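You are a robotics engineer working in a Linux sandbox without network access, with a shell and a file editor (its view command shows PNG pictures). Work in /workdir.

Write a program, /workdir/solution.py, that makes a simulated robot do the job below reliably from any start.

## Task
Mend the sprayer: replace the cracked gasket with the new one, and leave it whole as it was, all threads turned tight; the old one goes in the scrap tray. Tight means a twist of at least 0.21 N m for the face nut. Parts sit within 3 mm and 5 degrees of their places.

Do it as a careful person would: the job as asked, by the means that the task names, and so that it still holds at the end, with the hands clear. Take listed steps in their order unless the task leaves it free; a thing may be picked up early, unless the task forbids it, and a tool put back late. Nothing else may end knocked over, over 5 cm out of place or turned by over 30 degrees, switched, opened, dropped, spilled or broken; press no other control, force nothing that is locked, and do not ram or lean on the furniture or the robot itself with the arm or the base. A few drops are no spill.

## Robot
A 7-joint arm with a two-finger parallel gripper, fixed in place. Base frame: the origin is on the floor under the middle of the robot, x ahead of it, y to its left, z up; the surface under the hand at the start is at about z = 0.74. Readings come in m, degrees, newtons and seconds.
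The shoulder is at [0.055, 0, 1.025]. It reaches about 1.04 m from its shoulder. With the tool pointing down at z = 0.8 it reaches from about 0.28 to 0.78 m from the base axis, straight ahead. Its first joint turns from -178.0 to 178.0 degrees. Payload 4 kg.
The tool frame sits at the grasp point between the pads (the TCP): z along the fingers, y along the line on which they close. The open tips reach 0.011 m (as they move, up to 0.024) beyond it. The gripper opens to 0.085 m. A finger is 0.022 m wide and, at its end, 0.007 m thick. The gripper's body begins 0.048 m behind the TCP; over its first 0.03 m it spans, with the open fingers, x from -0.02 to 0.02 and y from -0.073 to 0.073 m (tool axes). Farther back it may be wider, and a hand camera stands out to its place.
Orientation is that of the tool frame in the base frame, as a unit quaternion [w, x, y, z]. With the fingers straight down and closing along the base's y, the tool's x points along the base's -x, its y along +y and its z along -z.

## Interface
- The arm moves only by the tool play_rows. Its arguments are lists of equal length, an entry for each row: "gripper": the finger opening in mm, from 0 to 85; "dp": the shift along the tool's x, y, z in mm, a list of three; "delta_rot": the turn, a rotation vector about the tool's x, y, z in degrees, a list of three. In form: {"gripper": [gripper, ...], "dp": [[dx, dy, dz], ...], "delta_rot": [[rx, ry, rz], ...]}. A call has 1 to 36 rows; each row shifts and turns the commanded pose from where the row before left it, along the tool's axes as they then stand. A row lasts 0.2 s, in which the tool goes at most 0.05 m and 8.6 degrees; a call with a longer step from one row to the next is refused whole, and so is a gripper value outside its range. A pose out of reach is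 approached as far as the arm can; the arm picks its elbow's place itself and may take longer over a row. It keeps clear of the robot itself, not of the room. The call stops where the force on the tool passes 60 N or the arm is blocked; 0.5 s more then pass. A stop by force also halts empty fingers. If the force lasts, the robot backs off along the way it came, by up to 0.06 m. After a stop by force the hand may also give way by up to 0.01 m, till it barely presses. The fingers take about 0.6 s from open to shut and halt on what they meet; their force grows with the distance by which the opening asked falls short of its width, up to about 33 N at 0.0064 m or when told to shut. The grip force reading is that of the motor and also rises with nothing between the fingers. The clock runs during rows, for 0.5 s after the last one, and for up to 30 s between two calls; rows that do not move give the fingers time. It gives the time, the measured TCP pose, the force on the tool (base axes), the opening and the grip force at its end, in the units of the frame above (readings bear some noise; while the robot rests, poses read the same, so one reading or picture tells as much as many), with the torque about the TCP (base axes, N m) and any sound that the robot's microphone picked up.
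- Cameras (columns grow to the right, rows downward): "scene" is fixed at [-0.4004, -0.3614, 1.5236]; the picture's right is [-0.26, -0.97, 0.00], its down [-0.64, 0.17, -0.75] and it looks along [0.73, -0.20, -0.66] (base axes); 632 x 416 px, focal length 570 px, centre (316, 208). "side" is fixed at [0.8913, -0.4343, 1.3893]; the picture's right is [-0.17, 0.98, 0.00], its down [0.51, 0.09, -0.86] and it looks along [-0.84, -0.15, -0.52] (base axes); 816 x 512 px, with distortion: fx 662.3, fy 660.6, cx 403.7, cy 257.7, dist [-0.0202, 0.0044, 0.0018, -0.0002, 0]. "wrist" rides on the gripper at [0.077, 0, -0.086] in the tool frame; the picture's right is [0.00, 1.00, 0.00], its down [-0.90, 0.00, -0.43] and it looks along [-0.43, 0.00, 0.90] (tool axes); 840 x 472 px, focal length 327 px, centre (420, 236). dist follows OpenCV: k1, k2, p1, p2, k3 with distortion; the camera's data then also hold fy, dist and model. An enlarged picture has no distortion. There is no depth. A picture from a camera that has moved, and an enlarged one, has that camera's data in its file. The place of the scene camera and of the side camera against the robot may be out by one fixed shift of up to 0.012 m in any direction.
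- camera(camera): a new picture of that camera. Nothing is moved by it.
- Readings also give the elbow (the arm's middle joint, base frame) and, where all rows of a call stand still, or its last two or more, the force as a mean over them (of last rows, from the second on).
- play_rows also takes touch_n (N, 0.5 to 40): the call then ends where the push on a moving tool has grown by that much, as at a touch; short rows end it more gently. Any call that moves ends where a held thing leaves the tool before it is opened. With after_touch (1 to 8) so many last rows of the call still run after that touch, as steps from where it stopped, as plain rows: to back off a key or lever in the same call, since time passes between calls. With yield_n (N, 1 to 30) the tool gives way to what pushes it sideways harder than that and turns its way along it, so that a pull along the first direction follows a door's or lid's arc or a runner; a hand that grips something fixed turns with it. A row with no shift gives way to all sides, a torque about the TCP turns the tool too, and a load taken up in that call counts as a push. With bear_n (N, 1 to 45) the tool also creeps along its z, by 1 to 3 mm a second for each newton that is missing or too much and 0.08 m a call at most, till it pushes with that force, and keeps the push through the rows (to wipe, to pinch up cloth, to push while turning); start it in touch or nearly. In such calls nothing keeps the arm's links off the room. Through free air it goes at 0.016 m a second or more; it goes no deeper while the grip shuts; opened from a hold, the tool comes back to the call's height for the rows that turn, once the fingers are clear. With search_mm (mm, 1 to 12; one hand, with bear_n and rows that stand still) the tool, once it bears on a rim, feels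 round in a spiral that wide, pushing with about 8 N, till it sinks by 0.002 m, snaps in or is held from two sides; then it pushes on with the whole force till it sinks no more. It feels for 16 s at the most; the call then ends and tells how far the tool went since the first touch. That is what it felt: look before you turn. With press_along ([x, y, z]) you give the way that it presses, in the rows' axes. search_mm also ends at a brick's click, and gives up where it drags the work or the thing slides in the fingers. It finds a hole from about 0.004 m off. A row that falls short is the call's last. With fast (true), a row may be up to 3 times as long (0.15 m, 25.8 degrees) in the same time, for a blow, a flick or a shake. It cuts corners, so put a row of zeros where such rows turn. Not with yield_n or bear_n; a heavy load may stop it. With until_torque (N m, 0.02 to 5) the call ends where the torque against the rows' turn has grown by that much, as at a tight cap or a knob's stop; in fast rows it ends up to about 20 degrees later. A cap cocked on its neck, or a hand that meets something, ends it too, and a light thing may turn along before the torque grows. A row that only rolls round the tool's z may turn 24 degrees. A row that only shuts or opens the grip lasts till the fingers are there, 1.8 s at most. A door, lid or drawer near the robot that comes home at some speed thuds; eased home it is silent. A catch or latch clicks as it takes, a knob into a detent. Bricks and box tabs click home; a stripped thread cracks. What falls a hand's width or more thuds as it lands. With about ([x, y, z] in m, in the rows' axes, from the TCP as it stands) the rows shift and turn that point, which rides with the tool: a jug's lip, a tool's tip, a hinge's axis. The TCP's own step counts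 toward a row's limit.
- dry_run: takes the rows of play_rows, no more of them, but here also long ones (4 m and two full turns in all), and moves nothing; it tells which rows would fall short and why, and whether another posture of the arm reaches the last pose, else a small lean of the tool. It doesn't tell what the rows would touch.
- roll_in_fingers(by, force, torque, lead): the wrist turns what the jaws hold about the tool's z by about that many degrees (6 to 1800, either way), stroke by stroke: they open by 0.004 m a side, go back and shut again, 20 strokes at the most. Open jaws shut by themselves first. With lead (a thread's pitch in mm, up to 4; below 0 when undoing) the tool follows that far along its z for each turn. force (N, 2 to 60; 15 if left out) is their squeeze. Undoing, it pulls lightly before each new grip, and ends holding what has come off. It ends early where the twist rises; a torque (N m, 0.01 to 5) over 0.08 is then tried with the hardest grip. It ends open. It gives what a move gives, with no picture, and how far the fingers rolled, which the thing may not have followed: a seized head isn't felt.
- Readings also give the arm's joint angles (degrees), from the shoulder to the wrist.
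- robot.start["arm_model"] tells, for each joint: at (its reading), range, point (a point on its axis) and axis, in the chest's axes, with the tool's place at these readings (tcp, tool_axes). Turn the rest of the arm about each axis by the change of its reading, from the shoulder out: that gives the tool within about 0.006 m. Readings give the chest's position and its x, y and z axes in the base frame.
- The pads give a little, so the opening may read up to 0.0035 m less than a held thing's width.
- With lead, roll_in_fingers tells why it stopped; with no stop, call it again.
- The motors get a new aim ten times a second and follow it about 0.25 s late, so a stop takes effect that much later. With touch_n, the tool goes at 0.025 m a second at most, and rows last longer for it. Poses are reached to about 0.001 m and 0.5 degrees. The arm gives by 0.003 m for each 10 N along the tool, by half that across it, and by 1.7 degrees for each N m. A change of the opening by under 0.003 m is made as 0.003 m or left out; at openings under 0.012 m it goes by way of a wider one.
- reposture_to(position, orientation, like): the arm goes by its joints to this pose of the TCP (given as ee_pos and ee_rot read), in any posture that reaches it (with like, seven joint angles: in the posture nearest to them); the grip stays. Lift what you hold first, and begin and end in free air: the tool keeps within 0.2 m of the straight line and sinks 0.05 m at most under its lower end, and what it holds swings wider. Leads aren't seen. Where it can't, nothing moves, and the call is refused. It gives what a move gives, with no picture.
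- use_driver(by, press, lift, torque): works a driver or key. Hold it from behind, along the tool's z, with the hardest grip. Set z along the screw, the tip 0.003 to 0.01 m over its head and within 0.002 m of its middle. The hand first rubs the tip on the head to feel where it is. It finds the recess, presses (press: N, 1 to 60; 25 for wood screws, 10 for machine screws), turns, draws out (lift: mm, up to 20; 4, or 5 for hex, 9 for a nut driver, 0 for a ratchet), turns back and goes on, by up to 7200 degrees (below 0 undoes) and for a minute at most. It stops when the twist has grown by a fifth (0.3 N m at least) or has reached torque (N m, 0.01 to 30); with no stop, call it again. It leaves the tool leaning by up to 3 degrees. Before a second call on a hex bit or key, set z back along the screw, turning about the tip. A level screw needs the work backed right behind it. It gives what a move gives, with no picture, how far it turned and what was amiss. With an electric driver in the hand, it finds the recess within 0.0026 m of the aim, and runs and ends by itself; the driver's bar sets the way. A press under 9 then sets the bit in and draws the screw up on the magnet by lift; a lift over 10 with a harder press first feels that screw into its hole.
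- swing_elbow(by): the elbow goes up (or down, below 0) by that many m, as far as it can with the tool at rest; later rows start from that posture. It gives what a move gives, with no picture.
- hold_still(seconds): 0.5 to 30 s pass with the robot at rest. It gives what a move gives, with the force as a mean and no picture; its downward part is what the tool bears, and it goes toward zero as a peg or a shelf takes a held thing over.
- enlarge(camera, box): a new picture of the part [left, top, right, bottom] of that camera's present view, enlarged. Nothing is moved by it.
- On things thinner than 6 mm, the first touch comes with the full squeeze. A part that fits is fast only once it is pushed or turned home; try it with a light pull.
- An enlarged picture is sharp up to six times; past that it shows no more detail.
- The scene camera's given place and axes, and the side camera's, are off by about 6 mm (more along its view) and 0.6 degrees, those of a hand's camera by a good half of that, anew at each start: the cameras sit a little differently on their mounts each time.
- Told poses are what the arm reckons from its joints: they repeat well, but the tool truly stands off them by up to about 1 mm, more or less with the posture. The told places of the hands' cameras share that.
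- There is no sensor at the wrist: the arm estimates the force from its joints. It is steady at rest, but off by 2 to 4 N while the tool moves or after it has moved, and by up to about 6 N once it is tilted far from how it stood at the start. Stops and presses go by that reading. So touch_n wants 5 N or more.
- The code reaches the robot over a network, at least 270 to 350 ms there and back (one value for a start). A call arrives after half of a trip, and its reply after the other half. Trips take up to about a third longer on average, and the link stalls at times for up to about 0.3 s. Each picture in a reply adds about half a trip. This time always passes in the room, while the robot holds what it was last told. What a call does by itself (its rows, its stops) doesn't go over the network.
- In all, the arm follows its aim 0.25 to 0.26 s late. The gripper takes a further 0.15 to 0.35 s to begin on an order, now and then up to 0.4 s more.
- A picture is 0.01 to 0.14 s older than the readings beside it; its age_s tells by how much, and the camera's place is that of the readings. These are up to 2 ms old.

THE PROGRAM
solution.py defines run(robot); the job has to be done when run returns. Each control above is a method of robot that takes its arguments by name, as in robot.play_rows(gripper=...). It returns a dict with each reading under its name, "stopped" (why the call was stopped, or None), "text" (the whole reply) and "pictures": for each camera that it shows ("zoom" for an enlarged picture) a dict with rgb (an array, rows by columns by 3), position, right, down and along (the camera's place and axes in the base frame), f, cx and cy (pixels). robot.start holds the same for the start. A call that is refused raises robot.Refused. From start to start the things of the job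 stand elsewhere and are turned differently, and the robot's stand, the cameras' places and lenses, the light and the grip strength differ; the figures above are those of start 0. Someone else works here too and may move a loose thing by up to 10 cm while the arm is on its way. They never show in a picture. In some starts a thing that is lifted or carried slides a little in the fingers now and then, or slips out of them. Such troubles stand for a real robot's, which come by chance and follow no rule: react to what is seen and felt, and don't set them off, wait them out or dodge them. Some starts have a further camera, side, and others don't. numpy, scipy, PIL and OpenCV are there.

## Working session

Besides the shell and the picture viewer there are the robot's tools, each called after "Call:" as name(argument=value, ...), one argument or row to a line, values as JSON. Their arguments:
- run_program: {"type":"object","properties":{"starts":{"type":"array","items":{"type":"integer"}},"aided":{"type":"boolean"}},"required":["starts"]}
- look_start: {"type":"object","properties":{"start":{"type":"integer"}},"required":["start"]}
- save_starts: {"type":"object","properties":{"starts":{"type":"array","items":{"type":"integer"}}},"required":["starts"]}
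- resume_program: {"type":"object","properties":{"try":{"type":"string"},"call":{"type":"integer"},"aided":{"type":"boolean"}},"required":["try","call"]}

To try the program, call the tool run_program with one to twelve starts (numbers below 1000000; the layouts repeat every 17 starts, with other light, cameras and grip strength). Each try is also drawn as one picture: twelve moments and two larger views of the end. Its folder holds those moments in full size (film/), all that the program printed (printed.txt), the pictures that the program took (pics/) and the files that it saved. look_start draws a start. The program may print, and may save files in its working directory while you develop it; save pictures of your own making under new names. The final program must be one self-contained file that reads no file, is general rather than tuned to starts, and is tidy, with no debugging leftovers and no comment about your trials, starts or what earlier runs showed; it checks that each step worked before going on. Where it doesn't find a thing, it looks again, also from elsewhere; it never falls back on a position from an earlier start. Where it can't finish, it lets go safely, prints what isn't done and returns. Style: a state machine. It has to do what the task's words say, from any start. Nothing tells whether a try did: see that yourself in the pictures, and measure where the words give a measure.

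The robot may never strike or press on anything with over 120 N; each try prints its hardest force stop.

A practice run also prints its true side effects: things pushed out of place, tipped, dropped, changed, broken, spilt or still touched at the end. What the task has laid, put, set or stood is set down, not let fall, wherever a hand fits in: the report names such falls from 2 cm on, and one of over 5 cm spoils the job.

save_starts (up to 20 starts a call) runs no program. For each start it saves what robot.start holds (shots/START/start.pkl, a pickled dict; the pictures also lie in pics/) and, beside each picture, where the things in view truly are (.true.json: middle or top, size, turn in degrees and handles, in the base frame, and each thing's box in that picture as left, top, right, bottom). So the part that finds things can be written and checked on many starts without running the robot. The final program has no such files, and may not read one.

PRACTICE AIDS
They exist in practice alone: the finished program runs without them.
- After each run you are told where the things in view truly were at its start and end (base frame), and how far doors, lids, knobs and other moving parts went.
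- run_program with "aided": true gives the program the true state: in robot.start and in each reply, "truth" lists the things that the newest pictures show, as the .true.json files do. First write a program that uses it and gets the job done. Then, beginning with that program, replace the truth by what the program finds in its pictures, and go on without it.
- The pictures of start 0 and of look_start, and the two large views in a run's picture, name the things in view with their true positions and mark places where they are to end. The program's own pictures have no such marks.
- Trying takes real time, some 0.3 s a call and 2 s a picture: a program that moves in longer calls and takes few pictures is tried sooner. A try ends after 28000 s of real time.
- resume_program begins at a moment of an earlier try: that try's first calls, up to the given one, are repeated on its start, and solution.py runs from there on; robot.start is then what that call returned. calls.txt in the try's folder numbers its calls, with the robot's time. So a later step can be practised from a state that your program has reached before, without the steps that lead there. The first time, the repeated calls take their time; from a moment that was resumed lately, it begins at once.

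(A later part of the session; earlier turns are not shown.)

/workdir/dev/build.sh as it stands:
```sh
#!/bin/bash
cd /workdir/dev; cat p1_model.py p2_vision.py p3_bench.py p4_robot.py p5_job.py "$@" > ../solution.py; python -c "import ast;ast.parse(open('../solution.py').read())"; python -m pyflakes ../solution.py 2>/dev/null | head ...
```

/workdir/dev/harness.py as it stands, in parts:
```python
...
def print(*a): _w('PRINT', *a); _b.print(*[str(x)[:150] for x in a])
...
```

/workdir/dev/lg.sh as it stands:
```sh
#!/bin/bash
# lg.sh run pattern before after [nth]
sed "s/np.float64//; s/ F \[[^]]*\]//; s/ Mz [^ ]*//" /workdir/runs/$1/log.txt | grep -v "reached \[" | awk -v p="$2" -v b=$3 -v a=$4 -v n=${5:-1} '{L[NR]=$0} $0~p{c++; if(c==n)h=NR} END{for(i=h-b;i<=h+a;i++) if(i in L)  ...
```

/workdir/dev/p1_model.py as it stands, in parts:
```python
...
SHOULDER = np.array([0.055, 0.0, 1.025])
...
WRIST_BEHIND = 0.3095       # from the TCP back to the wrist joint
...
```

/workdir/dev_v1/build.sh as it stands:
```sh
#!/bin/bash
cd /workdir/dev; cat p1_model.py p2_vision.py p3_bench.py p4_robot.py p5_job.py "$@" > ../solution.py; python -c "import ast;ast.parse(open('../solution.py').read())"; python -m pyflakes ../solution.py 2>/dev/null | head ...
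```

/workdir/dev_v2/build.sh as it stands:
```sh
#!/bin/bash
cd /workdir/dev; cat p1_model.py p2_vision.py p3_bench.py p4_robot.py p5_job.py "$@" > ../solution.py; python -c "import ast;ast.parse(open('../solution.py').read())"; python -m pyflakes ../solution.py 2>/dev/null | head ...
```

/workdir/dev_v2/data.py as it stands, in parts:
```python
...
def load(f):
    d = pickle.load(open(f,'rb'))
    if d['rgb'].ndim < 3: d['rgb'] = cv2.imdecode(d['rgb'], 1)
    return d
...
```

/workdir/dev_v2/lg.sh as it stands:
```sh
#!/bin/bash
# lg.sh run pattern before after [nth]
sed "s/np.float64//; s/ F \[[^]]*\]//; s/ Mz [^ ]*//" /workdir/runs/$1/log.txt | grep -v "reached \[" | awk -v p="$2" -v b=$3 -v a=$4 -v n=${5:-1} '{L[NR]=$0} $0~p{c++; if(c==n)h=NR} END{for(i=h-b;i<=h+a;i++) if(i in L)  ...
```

View /tmp/a.png

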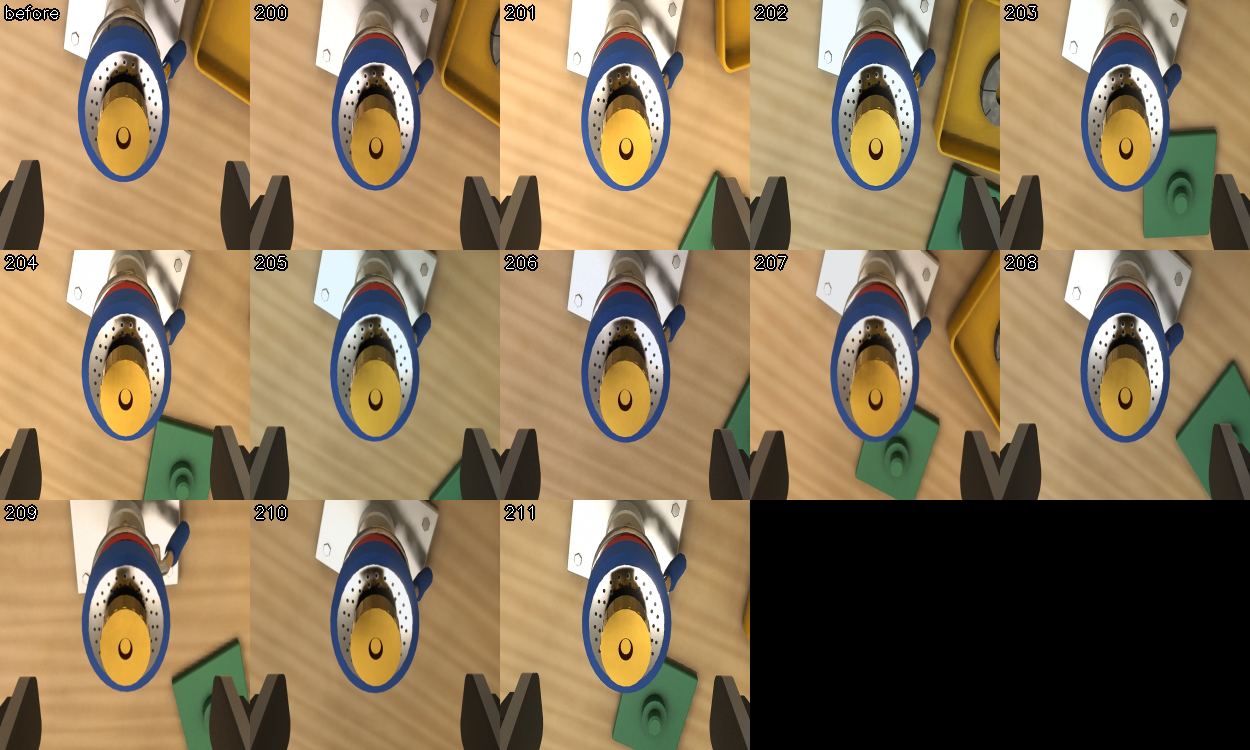

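Call:
run_program(
  starts=[212,213,214,215,216,217,218,219,220,221,222,223],
  aided=false,
)

```text
start 212: the program ran to its end; ended at 918 s after 312 calls; force stops 0; side effects: none; picture: runs/045_start212/film.png
truly, at the start (base frame, m): new gasket middle [0.121, -0.527, 0.76], turned -165.0 degrees; flow disc middle [0.3, -0.615, 0.852], turned -180.0 degrees; spray face middle [0.3, -0.615, 0.864], turned -180.0 degrees; face nut middle [0.3, -0.615, 0.878], turned -180.0 degrees; cracked gasket middle [0.3, -0.615, 0.844], turned -180.0 degrees; scrap top [0.034, -0.69, 0.744], turned 164.0 degrees; gasket peg middle [0.121, -0.527, 0.753], turned -165.0 degrees
truly, at the end (base frame, m): new gasket middle [0.3, -0.616, 0.844], turned -150.0 degrees; flow disc middle [0.3, -0.615, 0.852], turned 179.0 degrees; spray face middle [0.3, -0.615, 0.864], turned 178.0 degrees; face nut middle [0.3, -0.615, 0.878], turned -173.0 degrees; cracked gasket middle [0.035, -0.691, 0.748], turned 139.0 degrees; scrap top [0.035, -0.689, 0.744], turned 163.0 degrees; scrap tray middle [0.035, -0.689, 0.752], turned 163.0 degrees; gasket peg middle [0.121, -0.527, 0.753], turned -165.0 degrees; leaflet middle [0.424, -0.81, 0.873], turned -171.0 degrees
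SCRAP: the cracked gasket slipped out of the fingers
SCRAP: the cracked gasket slipped out of the fingers
TIGHTEN: the nut bears 0.58 N m
Done: the sprayer is mended.

start 213: the program ran to its end; ended at 830 s after 270 calls; force stops 0; side effects: none; picture: runs/045_start213/film.png
truly, at the start (base frame, m): new gasket middle [-0.005, -0.545, 0.76], turned 180.0 degrees; flow disc middle [0.2, -0.615, 0.852], turned -180.0 degrees; spray face middle [0.2, -0.615, 0.864], turned -180.0 degrees; face nut middle [0.2, -0.615, 0.878], turned -180.0 degrees; cracked gasket middle [0.2, -0.615, 0.844], turned -180.0 degrees; scrap top [0.01, -0.704, 0.744], turned -164.0 degrees
truly, at the end (base frame, m): new gasket middle [0.2, -0.615, 0.844], turned -161.0 degrees; flow disc middle [0.2, -0.615, 0.852], turned 178.0 degrees; spray face middle [0.201, -0.615, 0.864], turned 177.0 degrees; face nut middle [0.2, -0.615, 0.878], turned 177.0 degrees; cracked gasket middle [0.011, -0.706, 0.748], turned 162.0 degrees; scrap top [0.01, -0.704, 0.744], turned -164.0 degrees; scrap tray middle [0.01, -0.704, 0.752], turned -164.0 degrees; gasket peg middle [-0.005, -0.545, 0.753], turned 180.0 degrees; leaflet middle [0.244, -0.919, 0.873], turned -173.0 degrees
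TIGHTEN: the nut bears 0.66 N m
Done: the sprayer is mended.

start 214: the program ran to its end; ended at 857 s after 284 calls; force stops 0; side effects: none; picture: runs/045_start214/film.png
truly, at the start (base frame, m): new gasket middle [0.149, -0.503, 0.76], turned 141.0 degrees; flow disc middle [0.3, -0.615, 0.852], turned -180.0 degrees; spray face middle [0.3, -0.615, 0.864], turned -180.0 degrees; face nut middle [0.3, -0.615, 0.878], turned -180.0 degrees; cracked gasket middle [0.3, -0.615, 0.844], turned -180.0 degrees; scrap top [0.025, -0.691, 0.744], turned -152.0 degrees
truly, at the end (base frame, m): new gasket middle [0.3, -0.615, 0.844], turned 152.0 degrees; flow disc middle [0.301, -0.616, 0.852], turned 180.0 degrees; spray face middle [0.3, -0.615, 0.864], turned 179.0 degrees; face nut middle [0.3, -0.615, 0.878], turned -2.0 degrees; cracked gasket middle [0.025, -0.692, 0.748], turned 156.0 degrees; scrap top [0.025, -0.692, 0.744], turned -152.0 degrees; scrap tray middle [0.025, -0.692, 0.752], turned -152.0 degrees; gasket peg middle [0.149, -0.503, 0.753], turned 141.0 degrees; leaflet middle [0.404, -0.797, 0.873], turned -170.0 degrees
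TIGHTEN: the nut bears 0.64 N m
Done: the sprayer is mended.

start 215: the program ran to its end; ended at 847 s after 269 calls; force stops 0; side effects: none; picture: runs/045_start215/film.png
truly, at the start (base frame, m): new gasket middle [0.355, -0.547, 0.76], turned -103.0 degrees; flow disc middle [0.576, -0.435, 0.852], turned -135.0 degrees; spray face middle [0.576, -0.435, 0.864], turned -135.0 degrees; face nut middle [0.576, -0.435, 0.878], turned -135.0 degrees; cracked gasket middle [0.576, -0.435, 0.844], turned -135.0 degrees; scrap top [0.453, -0.669, 0.744], turned -132.0 degrees
truly, at the end (base frame, m): new gasket middle [0.577, -0.435, 0.844], turned -83.0 degrees; flow disc middle [0.577, -0.434, 0.852], turned -137.0 degrees; spray face middle [0.577, -0.435, 0.864], turned -138.0 degrees; face nut middle [0.576, -0.435, 0.878], turned 16.0 degrees; cracked gasket middle [0.454, -0.674, 0.748], turned -155.0 degrees; scrap top [0.453, -0.67, 0.744], turned -132.0 degrees; scrap tray middle [0.453, -0.67, 0.752], turned -132.0 degrees; gasket peg middle [0.355, -0.547, 0.753], turned -103.0 degrees; leaflet middle [0.758, -0.663, 0.873], turned -136.0 degrees
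TIGHTEN: the nut bears 0.67 N m
Done: the sprayer is mended.

start 216: the program ran to its end; ended at 854 s after 275 calls; force stops 0; side effects: none; picture: runs/045_start216/film.png
truly, at the start (base frame, m): new gasket middle [0.049, -0.536, 0.76], turned 152.0 degrees; flow disc middle [0.3, -0.615, 0.852], turned -180.0 degrees; spray face middle [0.3, -0.615, 0.864], turned -180.0 degrees; face nut middle [0.3, -0.615, 0.878], turned -180.0 degrees; cracked gasket middle [0.3, -0.615, 0.844], turned -180.0 degrees; scrap top [0.039, -0.733, 0.744], turned 146.0 degrees
truly, at the end (base frame, m): new gasket middle [0.3, -0.616, 0.844], turned 173.0 degrees; flow disc middle [0.3, -0.616, 0.852], turned 179.0 degrees; spray face middle [0.3, -0.616, 0.864], turned 179.0 degrees; face nut middle [0.3, -0.615, 0.878], turned -14.0 degrees; cracked gasket middle [0.038, -0.733, 0.748], turned 158.0 degrees; scrap top [0.039, -0.733, 0.744], turned 146.0 degrees; scrap tray middle [0.039, -0.733, 0.752], turned 146.0 degrees; gasket peg middle [0.049, -0.536, 0.753], turned 152.0 degrees; leaflet middle [0.396, -0.863, 0.873], turned -171.0 degrees
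TIGHTEN: the nut bears 0.55 N m
Done: the sprayer is mended.

start 217: the program ran to its end; ended at 198 s after 114 calls; force stops 0; side effects: none; picture: runs/045_start217/film.png
truly, at the start (base frame, m): new gasket middle [0.76, -0.1, 0.76], turned -100.0 degrees; flow disc middle [0.715, 0.2, 0.852], turned -90.0 degrees; spray face middle [0.715, 0.2, 0.864], turned -90.0 degrees; face nut middle [0.715, 0.2, 0.878], turned -90.0 degrees; cracked gasket middle [0.715, 0.2, 0.844], turned -90.0 degrees; scrap top [0.759, 0.052, 0.744], turned -95.0 degrees
truly, at the end (base frame, m): new gasket middle [0.76, -0.1, 0.76], turned -100.0 degrees; flow disc middle [0.715, 0.2, 0.852], turned -90.0 degrees; spray face middle [0.715, 0.2, 0.864], turned -90.0 degrees; face nut middle [0.715, 0.2, 0.878], turned -90.0 degrees; cracked gasket middle [0.715, 0.2, 0.844], turned -90.0 degrees; scrap top [0.759, 0.052, 0.744], turned -95.0 degrees; scrap tray middle [0.759, 0.052, 0.752], turned -95.0 degrees; leaflet middle [0.959, 0.227, 0.873], turned -94.0 degrees; gasket peg middle [0.76, -0.1, 0.753], turned -100.0 degrees
CALIBRATE: the arm fell short of its aim
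CALIBRATE: the arm fell short of its aim
CALIBRATE: the arm fell short of its aim
CALIBRATE: the arm fell short of its aim
CALIBRATE: the arm fell short of its aim
CALIBRATE: the arm fell short of its aim
CALIBRATE: the arm fell short of its aim
CALIBRATE: the arm fell short of its aim
CALIBRATE: the arm fell short of its aim
CALIBRATE: the arm fell short of its aim
CALIBRATE: the arm fell short of its aim
CALIBRATE: the arm fell short of its aim
CALIBRATE: the arm fell short of its aim
CALIBRATE: the arm fell short of its aim
CALIBRATE: the arm fell short of its aim
CALIBRATE: the arm fell short of its aim
SURVEY: too many attempts have failed
END: the arm fell short of its aim
Not done: the cracked gasket is not in the scrap tray; the new gasket is not fitted; the flow disc is not fitted; the spray face is not fitted; the face nut is not fitted; the nut is not tightened.

start 218: the program ran to its end; ended at 1199 s after 449 calls; force stops 0; side effects: none; picture: runs/045_start218/film.png
truly, at the start (base frame, m): new gasket middle [0.022, -0.484, 0.76], turned 165.0 degrees; flow disc middle [0.2, -0.615, 0.852], turned -180.0 degrees; spray face middle [0.2, -0.615, 0.864], turned -180.0 degrees; face nut middle [0.2, -0.615, 0.878], turned -180.0 degrees; cracked gasket middle [0.2, -0.615, 0.844], turned -180.0 degrees; scrap top [0.049, -0.699, 0.744], turned -154.0 degrees; gasket peg middle [0.022, -0.484, 0.753], turned 165.0 degrees
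truly, at the end (base frame, m): new gasket middle [0.2, -0.615, 0.844], turned -178.0 degrees; flow disc middle [0.2, -0.615, 0.852], turned 179.0 degrees; spray face middle [0.2, -0.615, 0.864], turned 178.0 degrees; face nut middle [0.2, -0.615, 0.878], turned 176.0 degrees; cracked gasket middle [0.049, -0.699, 0.748], turned 166.0 degrees; scrap top [0.049, -0.7, 0.744], turned -154.0 degrees; scrap tray middle [0.049, -0.7, 0.752], turned -154.0 degrees; leaflet middle [0.092, -0.928, 0.873], turned 180.0 degrees; gasket peg middle [0.022, -0.484, 0.753], turned 165.0 degrees
FIT: the face nut slipped out of the fingers
FIT: the face nut slipped out of the fingers
TIGHTEN: the nut bears 0.69 N m
Done: the sprayer is mended.

start 219: the program ran to its end; ended at 958 s after 346 calls; force stops 0; side effects: none; picture: runs/045_start219/film.png
truly, at the start (base frame, m): new gasket middle [0.036, -0.489, 0.76], turned 175.0 degrees; flow disc middle [0.2, -0.615, 0.852], turned -180.0 degrees; spray face middle [0.2, -0.615, 0.864], turned -180.0 degrees; face nut middle [0.2, -0.615, 0.878], turned -180.0 degrees; cracked gasket middle [0.2, -0.615, 0.844], turned -180.0 degrees; scrap top [0.043, -0.611, 0.744], turned -179.0 degrees; gasket peg middle [0.036, -0.489, 0.753], turned 175.0 degrees; scrap tray middle [0.043, -0.611, 0.752], turned -179.0 degrees
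truly, at the end (base frame, m): new gasket middle [0.2, -0.616, 0.844], turned -171.0 degrees; flow disc middle [0.2, -0.616, 0.852], turned 165.0 degrees; spray face middle [0.2, -0.615, 0.864], turned 178.0 degrees; face nut middle [0.2, -0.615, 0.878], turned -3.0 degrees; cracked gasket middle [0.046, -0.612, 0.748], turned 165.0 degrees; scrap top [0.043, -0.611, 0.744], turned -179.0 degrees; scrap tray middle [0.043, -0.611, 0.752], turned -179.0 degrees; gasket peg middle [0.036, -0.489, 0.753], turned 175.0 degrees; leaflet middle [0.093, -0.886, 0.873], turned -176.0 degrees
PARK: the flow disc slipped out of the fingers
PICK: the flow disc is no longer there
FIT: the spray face slipped out of the fingers
TIGHTEN: the nut bears 0.59 N m
Done: the sprayer is mended.

start 220: the program ran to its end; ended at 887 s after 312 calls; force stops 0; side effects: none; picture: runs/045_start220/film.png
truly, at the start (base frame, m): new gasket middle [0.19, -0.532, 0.76], turned -157.0 degrees; flow disc middle [0.3, -0.615, 0.852], turned -180.0 degrees; spray face middle [0.3, -0.615, 0.864], turned -180.0 degrees; face nut middle [0.3, -0.615, 0.878], turned -180.0 degrees; cracked gasket middle [0.3, -0.615, 0.844], turned -180.0 degrees; scrap top [0.047, -0.713, 0.744], turned -160.0 degrees
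truly, at the end (base frame, m): new gasket middle [0.3, -0.615, 0.844], turned -144.0 degrees; flow disc middle [0.3, -0.615, 0.852], turned 178.0 degrees; spray face middle [0.3, -0.615, 0.864], turned -146.0 degrees; face nut middle [0.3, -0.615, 0.878], turned -173.0 degrees; cracked gasket middle [0.047, -0.712, 0.748], turned 158.0 degrees; scrap top [0.047, -0.713, 0.744], turned -160.0 degrees; scrap tray middle [0.047, -0.713, 0.752], turned -160.0 degrees; gasket peg middle [0.19, -0.532, 0.753], turned -157.0 degrees; leaflet middle [0.397, -0.866, 0.873], turned 171.0 degrees
PARK: the spray face slipped out of the fingers
PICK: the fingers met something on their way to the spray face
TIGHTEN: the nut bears 0.57 N m
Done: the sprayer is mended.

start 221: the program ran to its end; ended at 823 s after 271 calls; force stops 0; side effects: none; picture: runs/045_start221/film.png
truly, at the start (base frame, m): new gasket middle [0.174, -0.493, 0.76], turned -171.0 degrees; flow disc middle [0.3, -0.615, 0.852], turned -180.0 degrees; spray face middle [0.3, -0.615, 0.864], turned -180.0 degrees; face nut middle [0.3, -0.615, 0.878], turned -180.0 degrees; cracked gasket middle [0.3, -0.615, 0.844], turned -180.0 degrees; scrap top [0.08, -0.679, 0.744], turned 171.0 degrees
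truly, at the end (base frame, m): new gasket middle [0.301, -0.615, 0.844], turned -163.0 degrees; flow disc middle [0.3, -0.616, 0.852], turned 179.0 degrees; spray face middle [0.3, -0.616, 0.864], turned -176.0 degrees; face nut middle [0.3, -0.615, 0.878], turned -174.0 degrees; cracked gasket middle [0.08, -0.683, 0.748], turned 161.0 degrees; scrap top [0.08, -0.68, 0.744], turned 171.0 degrees; scrap tray middle [0.08, -0.68, 0.752], turned 171.0 degrees; leaflet middle [0.249, -0.9, 0.873], turned 179.0 degrees; gasket peg middle [0.174, -0.493, 0.753], turned -171.0 degrees
TIGHTEN: the nut bears 0.78 N m
Done: the sprayer is mended.

start 222: the program ran to its end; ended at 807 s after 266 calls; force stops 0; side effects: none; picture: runs/045_start222/film.png
truly, at the start (base frame, m): new gasket middle [0.096, -0.495, 0.76], turned 157.0 degrees; flow disc middle [0.3, -0.615, 0.852], turned -180.0 degrees; spray face middle [0.3, -0.615, 0.864], turned -180.0 degrees; face nut middle [0.3, -0.615, 0.878], turned -180.0 degrees; cracked gasket middle [0.3, -0.615, 0.844], turned -180.0 degrees; scrap top [0.058, -0.707, 0.744], turned -163.0 degrees
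truly, at the end (base frame, m): new gasket middle [0.3, -0.615, 0.844], turned 173.0 degrees; flow disc middle [0.301, -0.615, 0.852], turned 179.0 degrees; spray face middle [0.301, -0.615, 0.864], turned 178.0 degrees; face nut middle [0.3, -0.615, 0.878], turned -174.0 degrees; cracked gasket middle [0.058, -0.708, 0.748], turned 159.0 degrees; scrap top [0.057, -0.708, 0.744], turned -163.0 degrees; scrap tray middle [0.057, -0.708, 0.752], turned -163.0 degrees; gasket peg middle [0.096, -0.495, 0.753], turned 157.0 degrees; leaflet middle [0.272, -0.935, 0.873], turned 177.0 degrees
TIGHTEN: the nut bears 0.55 N m
Done: the sprayer is mended.

start 223: the program ran to its end; ended at 1050 s after 384 calls; force stops 0; side effects: none; picture: runs/045_start223/film.png
truly, at the start (base frame, m): new gasket middle [0.043, -0.556, 0.76], turned 168.0 degrees; flow disc middle [0.25, -0.615, 0.852], turned -180.0 degrees; spray face middle [0.25, -0.615, 0.864], turned -180.0 degrees; face nut middle [0.25, -0.615, 0.878], turned -180.0 degrees; cracked gasket middle [0.25, -0.615, 0.844], turned -180.0 degrees; scrap top [0.015, -0.722, 0.744], turned 175.0 degrees
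truly, at the end (base frame, m): new gasket middle [0.25, -0.615, 0.844], turned -178.0 degrees; flow disc middle [0.25, -0.615, 0.852], turned 179.0 degrees; spray face middle [0.25, -0.614, 0.864], turned 179.0 degrees; face nut middle [0.25, -0.615, 0.878], turned 2.0 degrees; cracked gasket middle [0.016, -0.722, 0.748], turned 162.0 degrees; scrap top [0.015, -0.722, 0.744], turned 175.0 degrees; scrap tray middle [0.015, -0.722, 0.752], turned 175.0 degrees; gasket peg middle [0.042, -0.556, 0.753], turned 168.0 degrees; leaflet middle [0.337, -0.864, 0.873], turned 172.0 degrees
TIGHTEN: the nut bears 0.59 N m
Done: the sprayer is mended.
```

```bash
cd /workdir/dev; cp ../solution.py ../dev_v3/solution_clean.py; cp p*.py ../dev_v3/; ./build.sh harness.py; head -30 ../runs/045_start217/calls.txt | tr '\n' ';'
```

```text
1509 ../solution.py
1 5.1 s play_rows;2 5.5 s camera;3 6.5 s enlarge;4 10.4 s play_rows;5 11.8 s play_rows;6 12.9 s play_rows;7 14.2 s swing_elbow;8 17.2 s play_rows;9 17.5 s camera;10 18.6 s enlarge;11 22.1 s play_rows;12 23.6 s play_rows;13 24.6 s play_rows;14 25.8 s swing_elbow;15 28.8 s play_rows;16 29.2 s camera;17 30.4 s enlarge;18 34.1 s play_rows;19 35.5 s play_rows;20 36.6 s play_rows;21 37.7 s swing_elbow;22 40.8 s play_rows;23 41.1 s camera;24 42.4 s enlarge;25 46.1 s play_rows;26 47.5 s play_rows;27 48.6 s play_rows;28 49.7 s swing_elbow;29 53.5 s play_rows;30 53.9 s camera;
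```

View /workdir/runs/045_start217/film.png

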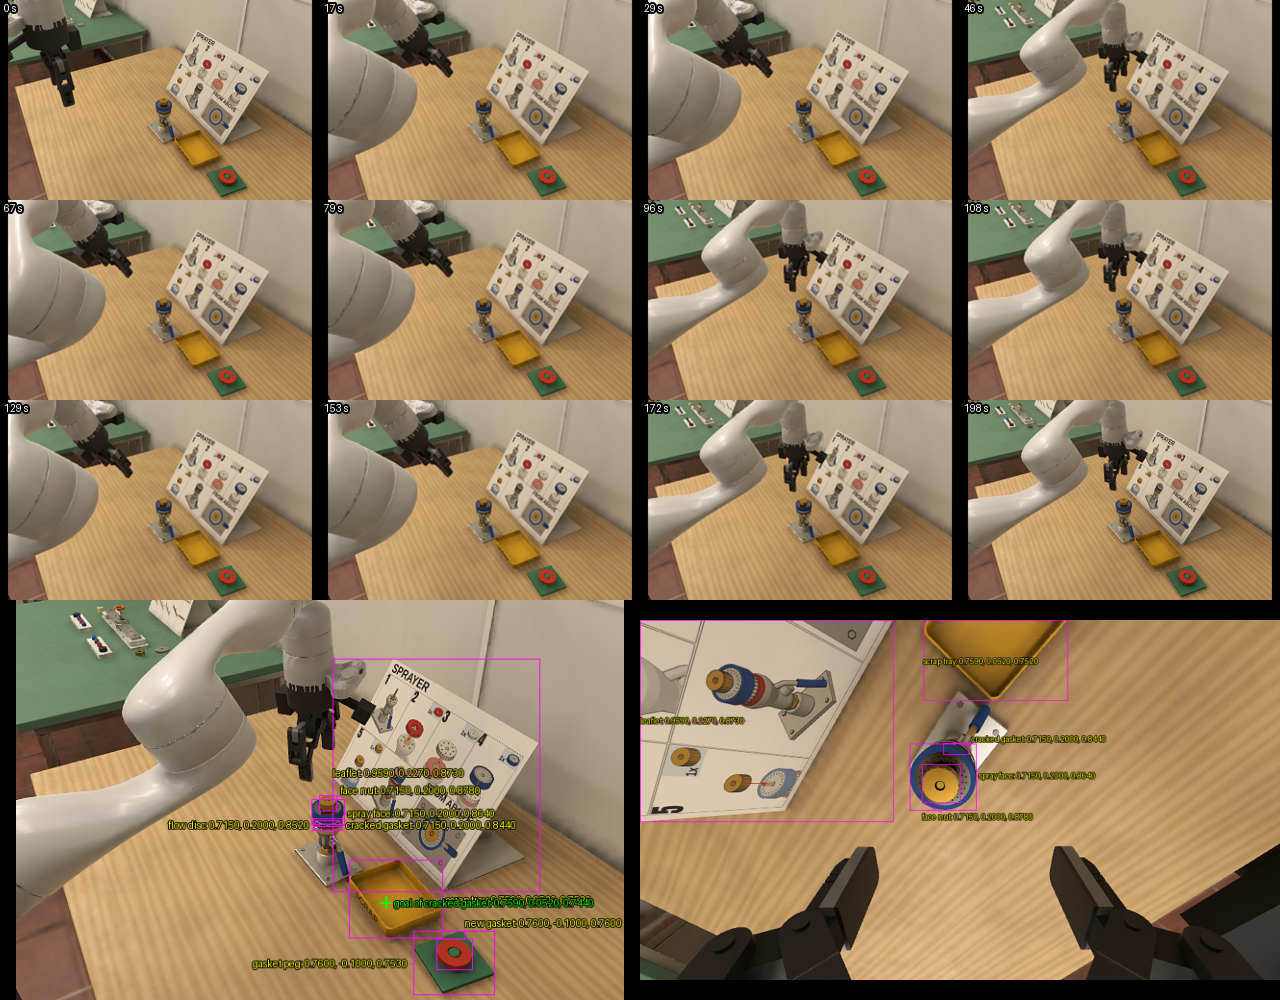

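Call:
run_program(
  starts=[217,218,220,223],
  aided=true,
)

```text
start 217: the program ran to its end; ended at 196 s after 114 calls; force stops 0; side effects: none; picture: runs/046_start217/film.png
truly, at the start (base frame, m): new gasket middle [0.76, -0.1, 0.76], turned -100.0 degrees; flow disc middle [0.715, 0.2, 0.852], turned -90.0 degrees; spray face middle [0.715, 0.2, 0.864], turned -90.0 degrees; face nut middle [0.715, 0.2, 0.878], turned -90.0 degrees; cracked gasket middle [0.715, 0.2, 0.844], turned -90.0 degrees; scrap top [0.759, 0.052, 0.744], turned -95.0 degrees
truly, at the end (base frame, m): new gasket middle [0.76, -0.1, 0.76], turned -100.0 degrees; flow disc middle [0.715, 0.2, 0.852], turned -90.0 degrees; spray face middle [0.715, 0.2, 0.864], turned -90.0 degrees; face nut middle [0.715, 0.2, 0.878], turned -90.0 degrees; cracked gasket middle [0.715, 0.2, 0.844], turned -90.0 degrees; scrap top [0.759, 0.052, 0.744], turned -95.0 degrees; scrap tray middle [0.759, 0.052, 0.752], turned -95.0 degrees; leaflet middle [0.959, 0.227, 0.873], turned -94.0 degrees; gasket peg middle [0.76, -0.1, 0.753], turned -100.0 degrees
CALIBRATE: the arm fell short of its aim
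CALIBRATE: the arm fell short of its aim
CALIBRATE: the arm fell short of its aim
CALIBRATE: the arm fell short of its aim
CALIBRATE: the arm fell short of its aim
CALIBRATE: the arm fell short of its aim
CALIBRATE: the arm fell short of its aim
CALIBRATE: the arm fell short of its aim
CALIBRATE: the arm fell short of its aim
CALIBRATE: the arm fell short of its aim
CALIBRATE: the arm fell short of its aim
CALIBRATE: the arm fell short of its aim
CALIBRATE: the arm fell short of its aim
CALIBRATE: the arm fell short of its aim
CALIBRATE: the arm fell short of its aim
CALIBRATE: the arm fell short of its aim
SURVEY: too many attempts have failed
END: the arm fell short of its aim
Not done: the cracked gasket is not in the scrap tray; the new gasket is not fitted; the flow disc is not fitted; the spray face is not fitted; the fa

start 218: the program ran to its end; ended at 939 s after 344 calls; force stops 0; side effects: none; picture: runs/046_start218/film.png
truly, at the start (base frame, m): new gasket middle [0.022, -0.484, 0.76], turned 165.0 degrees; flow disc middle [0.2, -0.615, 0.852], turned -180.0 degrees; spray face middle [0.2, -0.615, 0.864], turned -180.0 degrees; face nut middle [0.2, -0.615, 0.878], turned -180.0 degrees; cracked gasket middle [0.2, -0.615, 0.844], turned -180.0 degrees; scrap top [0.049, -0.699, 0.744], turned -154.0 degrees; gasket peg middle [0.022, -0.484, 0.753], turned 165.0 degrees
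truly, at the end (base frame, m): new gasket middle [0.2, -0.615, 0.844], turned -179.0 degrees; flow disc middle [0.199, -0.615, 0.852], turned 157.0 degrees; spray face middle [0.2, -0.615, 0.864], turned 176.0 degrees; face nut middle [0.2, -0.615, 0.878], turned -4.0 degrees; cracked gasket middle [0.049, -0.7, 0.748], turned 164.0 degrees; scrap top [0.049, -0.7, 0.744], turned -154.0 degrees; scrap tray middle [0.049, -0.7, 0.752], turned -154.0 degrees; leaflet middle [0.092, -0.928, 0.873], turned 180.0 degrees; gasket peg middle [0.022, -0.484, 0.753], turned 165.0 degrees
PICK: the fingers did not close on the flow disc
FIT: the face nut slipped out of the fingers
PICK: the face nut slipped out of the fingers
PICK: the face nut slipped out of the fingers
TIGHTEN: the nut bears 0.70 N m
Done: the sprayer is mended.

start 220: the program ran to its end; ended at 821 s after 276 calls; force stops 0; side effects: none; picture: runs/046_start220/film.png
truly, at the start (base frame, m): new gasket middle [0.19, -0.532, 0.76], turned -157.0 degrees; flow disc middle [0.3, -0.615, 0.852], turned -180.0 degrees; spray face middle [0.3, -0.615, 0.864], turned -180.0 degrees; face nut middle [0.3, -0.615, 0.878], turned -180.0 degrees; cracked gasket middle [0.3, -0.615, 0.844], turned -180.0 degrees; scrap top [0.047, -0.713, 0.744], turned -160.0 degrees
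truly, at the end (base frame, m): new gasket middle [0.301, -0.615, 0.844], turned -150.0 degrees; flow disc middle [0.301, -0.615, 0.852], turned 179.0 degrees; spray face middle [0.3, -0.615, 0.864], turned -176.0 degrees; face nut middle [0.3, -0.615, 0.878], turned -172.0 degrees; cracked gasket middle [0.047, -0.713, 0.748], turned 158.0 degrees; scrap top [0.047, -0.713, 0.744], turned -160.0 degrees; scrap tray middle [0.047, -0.713, 0.752], turned -160.0 degrees; gasket peg middle [0.19, -0.532, 0.753], turned -157.0 degrees; leaflet middle [0.397, -0.866, 0.873], turned 171.0 degrees
TIGHTEN: the nut bears 0.63 N m
Done: the sprayer is mended.

start 223: the program ran to its end; ended at 820 s after 269 calls; force stops 0; side effects: none; picture: runs/046_start223/film.png
truly, at the start (base frame, m): new gasket middle [0.043, -0.556, 0.76], turned 168.0 degrees; flow disc middle [0.25, -0.615, 0.852], turned -180.0 degrees; spray face middle [0.25, -0.615, 0.864], turned -180.0 degrees; face nut middle [0.25, -0.615, 0.878], turned -180.0 degrees; cracked gasket middle [0.25, -0.615, 0.844], turned -180.0 degrees; scrap top [0.015, -0.722, 0.744], turned 175.0 degrees
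truly, at the end (base frame, m): new gasket middle [0.25, -0.616, 0.844], turned -175.0 degrees; flow disc middle [0.25, -0.616, 0.852], turned -178.0 degrees; spray face middle [0.25, -0.616, 0.864], turned 180.0 degrees; face nut middle [0.25, -0.615, 0.878], turned -177.0 degrees; cracked gasket middle [0.017, -0.722, 0.748], turned 160.0 degrees; scrap top [0.015, -0.722, 0.744], turned 175.0 degrees; scrap tray middle [0.015, -0.722, 0.752], turned 175.0 degrees; gasket peg middle [0.043, -0.556, 0.753], turned 168.0 degrees; leaflet middle [0.337, -0.864, 0.873], turned 172.0 degrees
TIGHTEN: the nut bears 0.48 N m
Done: the sprayer is mended.
```

```bash
cd /workdir/dev; W=260 ./lg.sh 046_start217 "STATE survey" 0 22; grep -h "STATE calibrate" -A3 ../runs/043_start81/log.txt | cut -c1-200; python - <<'E'
import sys; sys.path.insert(0,'..')
exec(open('p1_model.py').read())
for z in (0.925,0.965,1.0):
    p=np.array([0.715,0.2,z]); w=p+[0,0,WRIST_BEHIND]-SHOULDER; print(z,np.linalg.norm(w))
E
awk '{print $4}' ../runs/045_start223/calls.txt | uniq -c | awk '{printf "%s%s ", $1, substr($2,1,2)}' | cut -c1-1800
```

```text
STATE survey 
#1 play 21  [535.2, 139.1, 1099.9] j7 -7.2 gap 85.3 0.1 
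#2 camera 
#3 enlarge [369, 71, 460, 162]
fit spray face ok e0.80 c0.94 t0.3 [713.5, 196.7, 860.1] err [-1.5, -3.3, -3.9] tt 0   0.5s
STATE calibrate 
#4 play 11  [690.4, 188.0, 981.2] j7 -94.9 gap 85.3 0.0 out of reach, approached as far as the arm can: row 10 (row 10: joint 1 at its end (1 is at the shoulder); short by 0.007 m and 2.0 degrees)
PRINT CALIBRATE: the arm fell short of its aim
STATE recover 
#5 play 3  [690.2, 188.3, 981.7] j7 -94.8 gap 85.3 0.1 
#6 play 1  [690.2, 188.3, 981.6] j7 -94.8 gap 85.3 0.0 
#7 swin 0 {'by': 0.3} [690.5, 188.5, 981.5] j7 -94.3 gap 85.3 0.0 out of reach, approached as far as the arm can: row 1
STATE survey 
#8 play 10  [534.7, 139.4, 1100.0] j7 -58.4 gap 85.3 0.0 
#9 camera 
#10 enlarge [367, 70, 458, 161]
fit spray face ok e0.80 c0.95 t0.3 [712.9, 196.8, 859.7] err [-2.1, -3.2, -4.3] tt 0  seat [1.1, 0.7, -4.3] 0.5s
STATE calibrate 
#11 play 11  [689.0, 190.7, 980.9] j7 -94.8 gap 85.3 0.0 out of reach, approached as far as the arm can: row 10 (row 10: joint 1 at its end (1 is at the shoulder); short by 0.007 m and 2.0 degrees)
PRINT CALIBRATE: the arm fell short of its aim
STATE recover 
#12 play 3  [689.1, 190.5, 981.6] j7 -94.8 gap 85.3 0.0 
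#13 play 1  [689.1, 190.5, 981.5] j7 -94.8 gap 85.3 0.0 
    5.3 STATE calibrate 
   10.5    #4 play 11  [720.0, 197.4, 965.8] j7 -77.3 F [0.7, -1.8, -1.2] Mz -0.13 gap 85.3 0.0 
   10.5    #5 enlarge [353, 154, 498, 300]
   10.5       reached [1.1, 0.1, 1.1] reading [-0.5, 0.2, -0.3]
0.925 0.7207567203987764
0.965 0.7333827445474838
1.0 0.7460162531741515
1pl 1ca 1en 1pl 1en 1pl 1en 1pl 1en 1pl 1en 1pl 1en 1pl 1en 3pl 1en 3pl 1ca 1pl 1en 2pl 1en 1pl 3ro 3pl 1en 2pl 1en 3pl 1en 2pl 1ca 1pl 1en 3pl 1en 2pl 1en 2pl 1en 3pl 1en 2pl 1ca 1pl 1en 3pl 1en 2pl 1en 2pl 1en 3pl 1en 2pl 1ca 1pl 1en 3pl 1en 2pl 1en 2pl 1en 3pl 1en 2pl 1ca 2pl 1en 3pl 1en 1ca 2pl 1ca 1en 1pl 1en 2pl 1en 2pl 1en 3pl 1en 1pl 1en 1pl 1en 4pl 1en 1pl 1ca 1en 1pl 1en 2pl 1en 2pl 1en 3pl 1en 1pl 1en 1pl 1en 1pl 1en 1pl 1en 3pl 1en 2pl 1ca 1en 1pl 1en 2pl 1en 3pl 1en 3pl 1en 1pl 1en 1pl 1en 1pl 1en 1pl 1en 5pl 1en 2pl 1ca 1en 1pl 1en 2pl 1en 3pl 1en 2pl 1ca 1pl 1en 3pl 1en 1pl 1ca 1en 1pl 1en 2pl 1en 3pl 1en 2pl 1ca 1pl 1en 3pl 1en 1pl 1ca 1en 1pl 1en 2pl 1en 2pl 1en 2pl 1ca 1pl 1en 3pl 1en 1pl 1ca 1en 1pl 1en 2pl 1en 2pl 1en 2pl 1ca 1pl 1en 3pl 1en 1pl 1ca 1en 1pl 1en 2pl 1en 3pl 1en 2pl 1en 1pl 1ca 1pl 1en 3pl 1en 1pl 1ca 1en 1pl 1en 2pl 1en 3pl 1en 2pl 1en 1pl 1en 1pl 1en 1pl 1en 2pl 3ro 3pl 1en 1pl 1en 2pl 1en 41pl 1en 1pl 1en 1pl 1ca 1en 2pl 
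```

Call:
save_starts(
  starts=[217,200,81,234,251,268,285,302,319,336,353,370,387,404,421,438,455,472,489,506],
)

```text
shots/217: start.pkl, pics/000_scene.true.json, pics/000_wrist.true.json, pics/000_side.true.json
shots/200: start.pkl, pics/000_scene.true.json, pics/000_wrist.true.json, pics/000_side.true.json
shots/81: start.pkl, pics/000_scene.true.json, pics/000_wrist.true.json, pics/000_side.true.json
shots/234: start.pkl, pics/000_scene.true.json, pics/000_wrist.true.json, pics/000_side.true.json
shots/251: start.pkl, pics/000_scene.true.json, pics/000_wrist.true.json, pics/000_side.true.json
shots/268: start.pkl, pics/000_scene.true.json, pics/000_wrist.true.json, pics/000_side.true.json
shots/285: start.pkl, pics/000_scene.true.json, pics/000_wrist.true.json, pics/000_side.true.json
shots/302: start.pkl, pics/000_scene.true.json, pics/000_wrist.true.json, pics/000_side.true.json
shots/319: start.pkl, pics/000_scene.true.json, pics/000_wrist.true.json, pics/000_side.true.json
shots/336: start.pkl, pics/000_scene.true.json, pics/000_wrist.true.json, pics/000_side.true.json
shots/353: start.pkl, pics/000_scene.true.json, pics/000_wrist.true.json, pics/000_side.true.json
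shots/370: start.pkl, pics/000_scene.true.json, pics/000_wrist.true.json, pics/000_side.true.json
shots/387: start.pkl, pics/000_scene.true.json, pics/000_wrist.true.json, pics/000_side.true.json
shots/404: start.pkl, pics/000_scene.true.json, pics/000_wrist.true.json, pics/000_side.true.json
shots/421: start.pkl, pics/000_scene.true.json, pics/000_wrist.true.json, pics/000_side.true.json
shots/438: start.pkl, pics/000_scene.true.json, pics/000_wrist.true.json, pics/000_side.true.json
shots/455: start.pkl, pics/000_scene.true.json, pics/000_wrist.true.json, pics/000_side.true.json
shots/472: start.pkl, pics/000_scene.true.json, pics/000_wrist.true.json, pics/000_side.true.json
shots/489: start.pkl, pics/000_scene.true.json, pics/000_wrist.true.json, pics/000_side.true.json
shots/506: start.pkl, pics/000_scene.true.json, pics/000_wrist.true.json, pics/000_side.true.json
```

```bash
cd /workdir/dev; python - <<'E'
import pickle,glob,os
rows=[]
for d in glob.glob('../shots/*/start.pkl'):
    n=int(d.split('/')[2]); s=pickle.load(open(d,'rb')); rows.append((n%17,n,s['joint angles'],s['ee_pos'],s['elbow']))
for r in sorted(rows):
    if r[0]==13: print(*r)
import numpy as np
for l in range(17):
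    a=np.array([r[2] for r in rows if r[0]==l]); print(l,len(a),a.min(0).round(0),a.max(0).round(0))
s=pickle.load(open('../shots/217/start.pkl','rb')); print(s['arm_model'])
E
```

```text
13 13 [-41.0, 23.1, -66.6, 80.7, 21.1, 89.7, 156.0] [0.4591, 0.0221, 1.1053] [0.1741, -0.111, 1.4139]
13 81 [13.8, 27.1, -26.4, 68.4, 11.7, 86.9, 141.8] [0.488, 0.2391, 1.0759] [0.2451, 0.0391, 1.4012]
13 200 [-27.3, 13.7, 14.8, 67.8, -3.6, 99.0, -138.8] [0.386, -0.25, 1.1723] [0.1469, -0.0511, 1.433]
13 217 [114.1, -28.7, 69.7, 90.2, 27.1, 99.4, 137.8] [0.3744, 0.0368, 1.1418] [0.1488, -0.176, 1.3971]
13 234 [22.8, 15.0, -15.1, 78.9, 3.9, 86.6, 142.4] [0.4054, 0.2336, 1.104] [0.1609, 0.037, 1.432]
13 251 [25.1, 13.7, -12.0, 72.2, 2.9, 94.4, 143.3] [0.399, 0.2285, 1.1488] [0.151, 0.037, 1.4341]
13 268 [33.2, 13.8, -4.4, 67.5, 1.1, 98.7, 142.7] [0.3898, 0.2439, 1.1722] [0.1471, 0.0502, 1.434]
13 285 [16.3, 12.1, 42.1, 91.3, -8.2, 79.8, -153.3] [0.43, -0.1141, 1.0695] [0.1509, 0.019, 1.4351]
13 302 [28.4, 25.8, -10.5, 68.9, 4.5, 85.7, 141.7] [0.4649, 0.2813, 1.0721] [0.2219, 0.082, 1.404]
13 319 [-36.7, 27.7, -76.3, 84.9, 26.9, 88.2, 141.2] [0.448, 0.0803, 1.0842] [0.2061, -0.122, 1.4001]
13 336 [54.6, 35.6, 95.3, 90.2, -35.5, 92.8, -140.1] [0.4601, -0.0003, 1.0657] [0.215, 0.1969, 1.3631]
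13 353 [-0.3, 12.5, 20.2, 77.6, -4.3, 90.6, -160.0] [0.4508, -0.1072, 1.1291] [0.1529, -0.0059, 1.4349]
13 370 [23.2, 13.9, -15.3, 71.2, 3.7, 95.2, 142.3] [0.3979, 0.2311, 1.154] [0.1531, 0.0339, 1.4341]
13 387 [-2.2, 18.3, 26.3, 78.2, -8.0, 85.4, -151.9] [0.4738, -0.1524, 1.0877] [0.1939, -0.011, 1.4229]
13 404 [0.2, 1.7, -20.2, 81.5, 0.6, 96.9, 159.7] [0.3603, 0.1091, 1.1741] [0.0698, -0.0059, 1.4449]
13 421 [-40.2, 26.3, -70.6, 86.6, 24.8, 84.5, 149.1] [0.4585, 0.0422, 1.0686] [0.1921, -0.124, 1.4051]
13 438 [114.9, -25.3, 71.8, 89.0, 24.2, 98.6, 139.0] [0.3725, 0.055, 1.1481] [0.1421, -0.154, 1.4081]
13 455 [-35.6, 24.3, -70.3, 77.1, 22.8, 93.9, 148.7] [0.4552, 0.0628, 1.1253] [0.1909, -0.105, 1.4112]
13 472 [-22.2, 13.2, 18.1, 71.0, -4.2, 96.3, -140.6] [0.3951, -0.2355, 1.159] [0.149, -0.0419, 1.4341]
13 489 [106.0, -30.3, 67.3, 84.3, 29.0, 106.2, 146.9] [0.3753, -0.0271, 1.1725] [0.126, -0.1961, 1.3909]
13 506 [3.5, 12.7, 30.9, 76.8, -6.4, 92.4, -153.5] [0.4395, -0.1347, 1.137] [0.156, 0.0002, 1.435]
0 1 [-86.  10.  21.  74.  -4.  96. -74.] [-86.  10.  21.  74.  -4.  96. -74.]
1 1 [ -51.    5.   20.   80.   -2.   96. -109.] [ -51.    5.   20.   80.   -2.   96. -109.]
2 1 [-128.   13.    0.   82.   -0.   85.  -52.] [-128.   13.    0.   82.   -0.   85.  -52.]
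3 1 [ -29.   14.   15.   69.   -4.   98. -136.] [ -29.   14.   15.   69.   -4.   98. -136.]
4 1 [-84.   9.  21.  75.  -3.  96. -76.] [-84.   9.  21.  75.  -3.  96. -76.]
5 1 [ -80.   13.    1.   82.   -0.   85. -100.] [ -80.   13.    1.   82.   -0.   85. -100.]
6 1 [ -65.    5.    0.   81.    0.   95. -115.] [ -65.    5.    0.   81.    0.   95. -115.]
7 1 [-125.   13.    0.   85.   -0.   82.  -55.] [-125.   13.    0.   85.   -0.   82.  -55.]
8 1 [ -68.    5.    1.   91.   -0.   84. -111.] [ -68.    5.    1.   91.   -0.   84. -111.]
9 1 [ -53.    3.    2.   86.   -0.   91. -125.] [ -53.    3.    2.   86.   -0.   91. -125.]
10 1 [-119.   13.    1.   86.   -0.   82.  -60.] [-119.   13.    1.   86.   -0.   82.  -60.]
11 1 [  14.   13.   34.   86.   -7.   83. -160.] [  14.   13.   34.   86.   -7.   83. -160.]
12 1 [-104.   10.    2.   87.   -0.   83.  -74.] [-104.   10.    2.   87.   -0.   83.  -74.]
13 21 [ -41.  -30.  -76.   68.  -36.   80. -160.] [115.  36.  95.  91.  29. 106. 160.]
14 1 [-113.   13.   17.   78.   -4.   90.  -50.] [-113.   13.   17.   78.   -4.   90.  -50.]
15 1 [ -50.    3.    1.   86.   -0.   92. -129.] [ -50.    3.    1.   86.   -0.   92. -129.]
16 1 [ -22.   26.   25.   70.  -11.   86. -134.] [ -22.   26.   25.   70.  -11.   86. -134.]
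{'at': [114.06, -28.67, 69.7, 90.17, 27.13, 99.39, 137.84], 'range': [[-175.0, 175.0], [-126.0, 126.0], [-175.0, 175.0], [2.0, 145.0], [-175.0, 175.0], [-117.0, 117.0], [-175.0, 175.0]], 'point': [[0.06, 0.0, -0.1284], [0.0649, 0.0022, 0.0], [0.1119, -0.0874, 0.1846], [0.1489, -0.1757, 0.372], [0.2972, -0.0339, 0.4091], [0.3746, 0.0363, 0.4264], [0.3746, 0.0365, 0.2589]], 'axis': [[0.0, 0.0, 1.0], [-0.9132, -0.4076, 0.0], [-0.1956, 0.4381, -0.8774], [-0.6522, 0.61, 0.45], [-0.7318, -0.6616, -0.1638], [-0.6706, 0.7418, 0.0001], [-0.0003, -0.0005, 1.0]], 'slides': [False, False, False, False, False, False, False], 'tcp': [0.3746, 0.0366, 0.1169], 'tool_axes': [[-1.0, 0.0008, -0.0003], [0.0008, 1.0, 0.0005], [0.0003, 0.0005, -1.0]]}
```

Call:
save_starts(
  starts=[600,601,602,603,604,605,606,607,608,609,610,611,612,613,614,615,616,617,618,619],
)

```text
shots/600: start.pkl, pics/000_scene.true.json, pics/000_wrist.true.json, pics/000_side.true.json
shots/601: start.pkl, pics/000_scene.true.json, pics/000_wrist.true.json, pics/000_side.true.json
shots/602: start.pkl, pics/000_scene.true.json, pics/000_wrist.true.json, pics/000_side.true.json
shots/603: start.pkl, pics/000_scene.true.json, pics/000_wrist.true.json, pics/000_side.true.json
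shots/604: start.pkl, pics/000_scene.true.json, pics/000_wrist.true.json, pics/000_side.true.json
shots/605: start.pkl, pics/000_scene.true.json, pics/000_wrist.true.json, pics/000_side.true.json
shots/606: start.pkl, pics/000_scene.true.json, pics/000_wrist.true.json, pics/000_side.true.json
shots/607: start.pkl, pics/000_scene.true.json, pics/000_wrist.true.json, pics/000_side.true.json
shots/608: start.pkl, pics/000_scene.true.json, pics/000_wrist.true.json, pics/000_side.true.json
shots/609: start.pkl, pics/000_scene.true.json, pics/000_wrist.true.json, pics/000_side.true.json
shots/610: start.pkl, pics/000_scene.true.json, pics/000_wrist.true.json, pics/000_side.true.json
shots/611: start.pkl, pics/000_scene.true.json, pics/000_wrist.true.json, pics/000_side.true.json
shots/612: start.pkl, pics/000_scene.true.json, pics/000_wrist.true.json, pics/000_side.true.json
shots/613: start.pkl, pics/000_scene.true.json, pics/000_wrist.true.json, pics/000_side.true.json
shots/614: start.pkl, pics/000_scene.true.json, pics/000_wrist.true.json, pics/000_side.true.json
shots/615: start.pkl, pics/000_scene.true.json, pics/000_wrist.true.json, pics/000_side.true.json
shots/616: start.pkl, pics/000_scene.true.json, pics/000_wrist.true.json, pics/000_side.true.json
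shots/617: start.pkl, pics/000_scene.true.json, pics/000_wrist.true.json, pics/000_side.true.json
shots/618: start.pkl, pics/000_scene.true.json, pics/000_wrist.true.json, pics/000_side.true.json
shots/619: start.pkl, pics/000_scene.true.json, pics/000_wrist.true.json, pics/000_side.true.json
```

Call:
save_starts(
  starts=[620,621,622,623,624,625,626,627,628,629,630,631,632,633,634,635,636,637,638,639],
)

```text
shots/620: start.pkl, pics/000_scene.true.json, pics/000_wrist.true.json, pics/000_side.true.json
shots/621: start.pkl, pics/000_scene.true.json, pics/000_wrist.true.json, pics/000_side.true.json
shots/622: start.pkl, pics/000_scene.true.json, pics/000_wrist.true.json, pics/000_side.true.json
shots/623: start.pkl, pics/000_scene.true.json, pics/000_wrist.true.json, pics/000_side.true.json
shots/624: start.pkl, pics/000_scene.true.json, pics/000_wrist.true.json, pics/000_side.true.json
shots/625: start.pkl, pics/000_scene.true.json, pics/000_wrist.true.json, pics/000_side.true.json
shots/626: start.pkl, pics/000_scene.true.json, pics/000_wrist.true.json, pics/000_side.true.json
shots/627: start.pkl, pics/000_scene.true.json, pics/000_wrist.true.json, pics/000_side.true.json
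shots/628: start.pkl, pics/000_scene.true.json, pics/000_wrist.true.json, pics/000_side.true.json
shots/629: start.pkl, pics/000_scene.true.json, pics/000_wrist.true.json, pics/000_side.true.json
shots/630: start.pkl, pics/000_scene.true.json, pics/000_wrist.true.json, pics/000_side.true.json
shots/631: start.pkl, pics/000_scene.true.json, pics/000_wrist.true.json, pics/000_side.true.json
shots/632: start.pkl, pics/000_scene.true.json, pics/000_wrist.true.json, pics/000_side.true.json
shots/633: start.pkl, pics/000_scene.true.json, pics/000_wrist.true.json, pics/000_side.true.json
shots/634: start.pkl, pics/000_scene.true.json, pics/000_wrist.true.json, pics/000_side.true.json
shots/635: start.pkl, pics/000_scene.true.json, pics/000_wrist.true.json, pics/000_side.true.json
shots/636: start.pkl, pics/000_scene.true.json, pics/000_wrist.true.json, pics/000_side.true.json
shots/637: start.pkl, pics/000_scene.true.json, pics/000_wrist.true.json, pics/000_side.true.json
shots/638: start.pkl, pics/000_scene.true.json, pics/000_wrist.true.json, pics/000_side.true.json
shots/639: start.pkl, pics/000_scene.true.json, pics/000_wrist.true.json, pics/000_side.true.json
```

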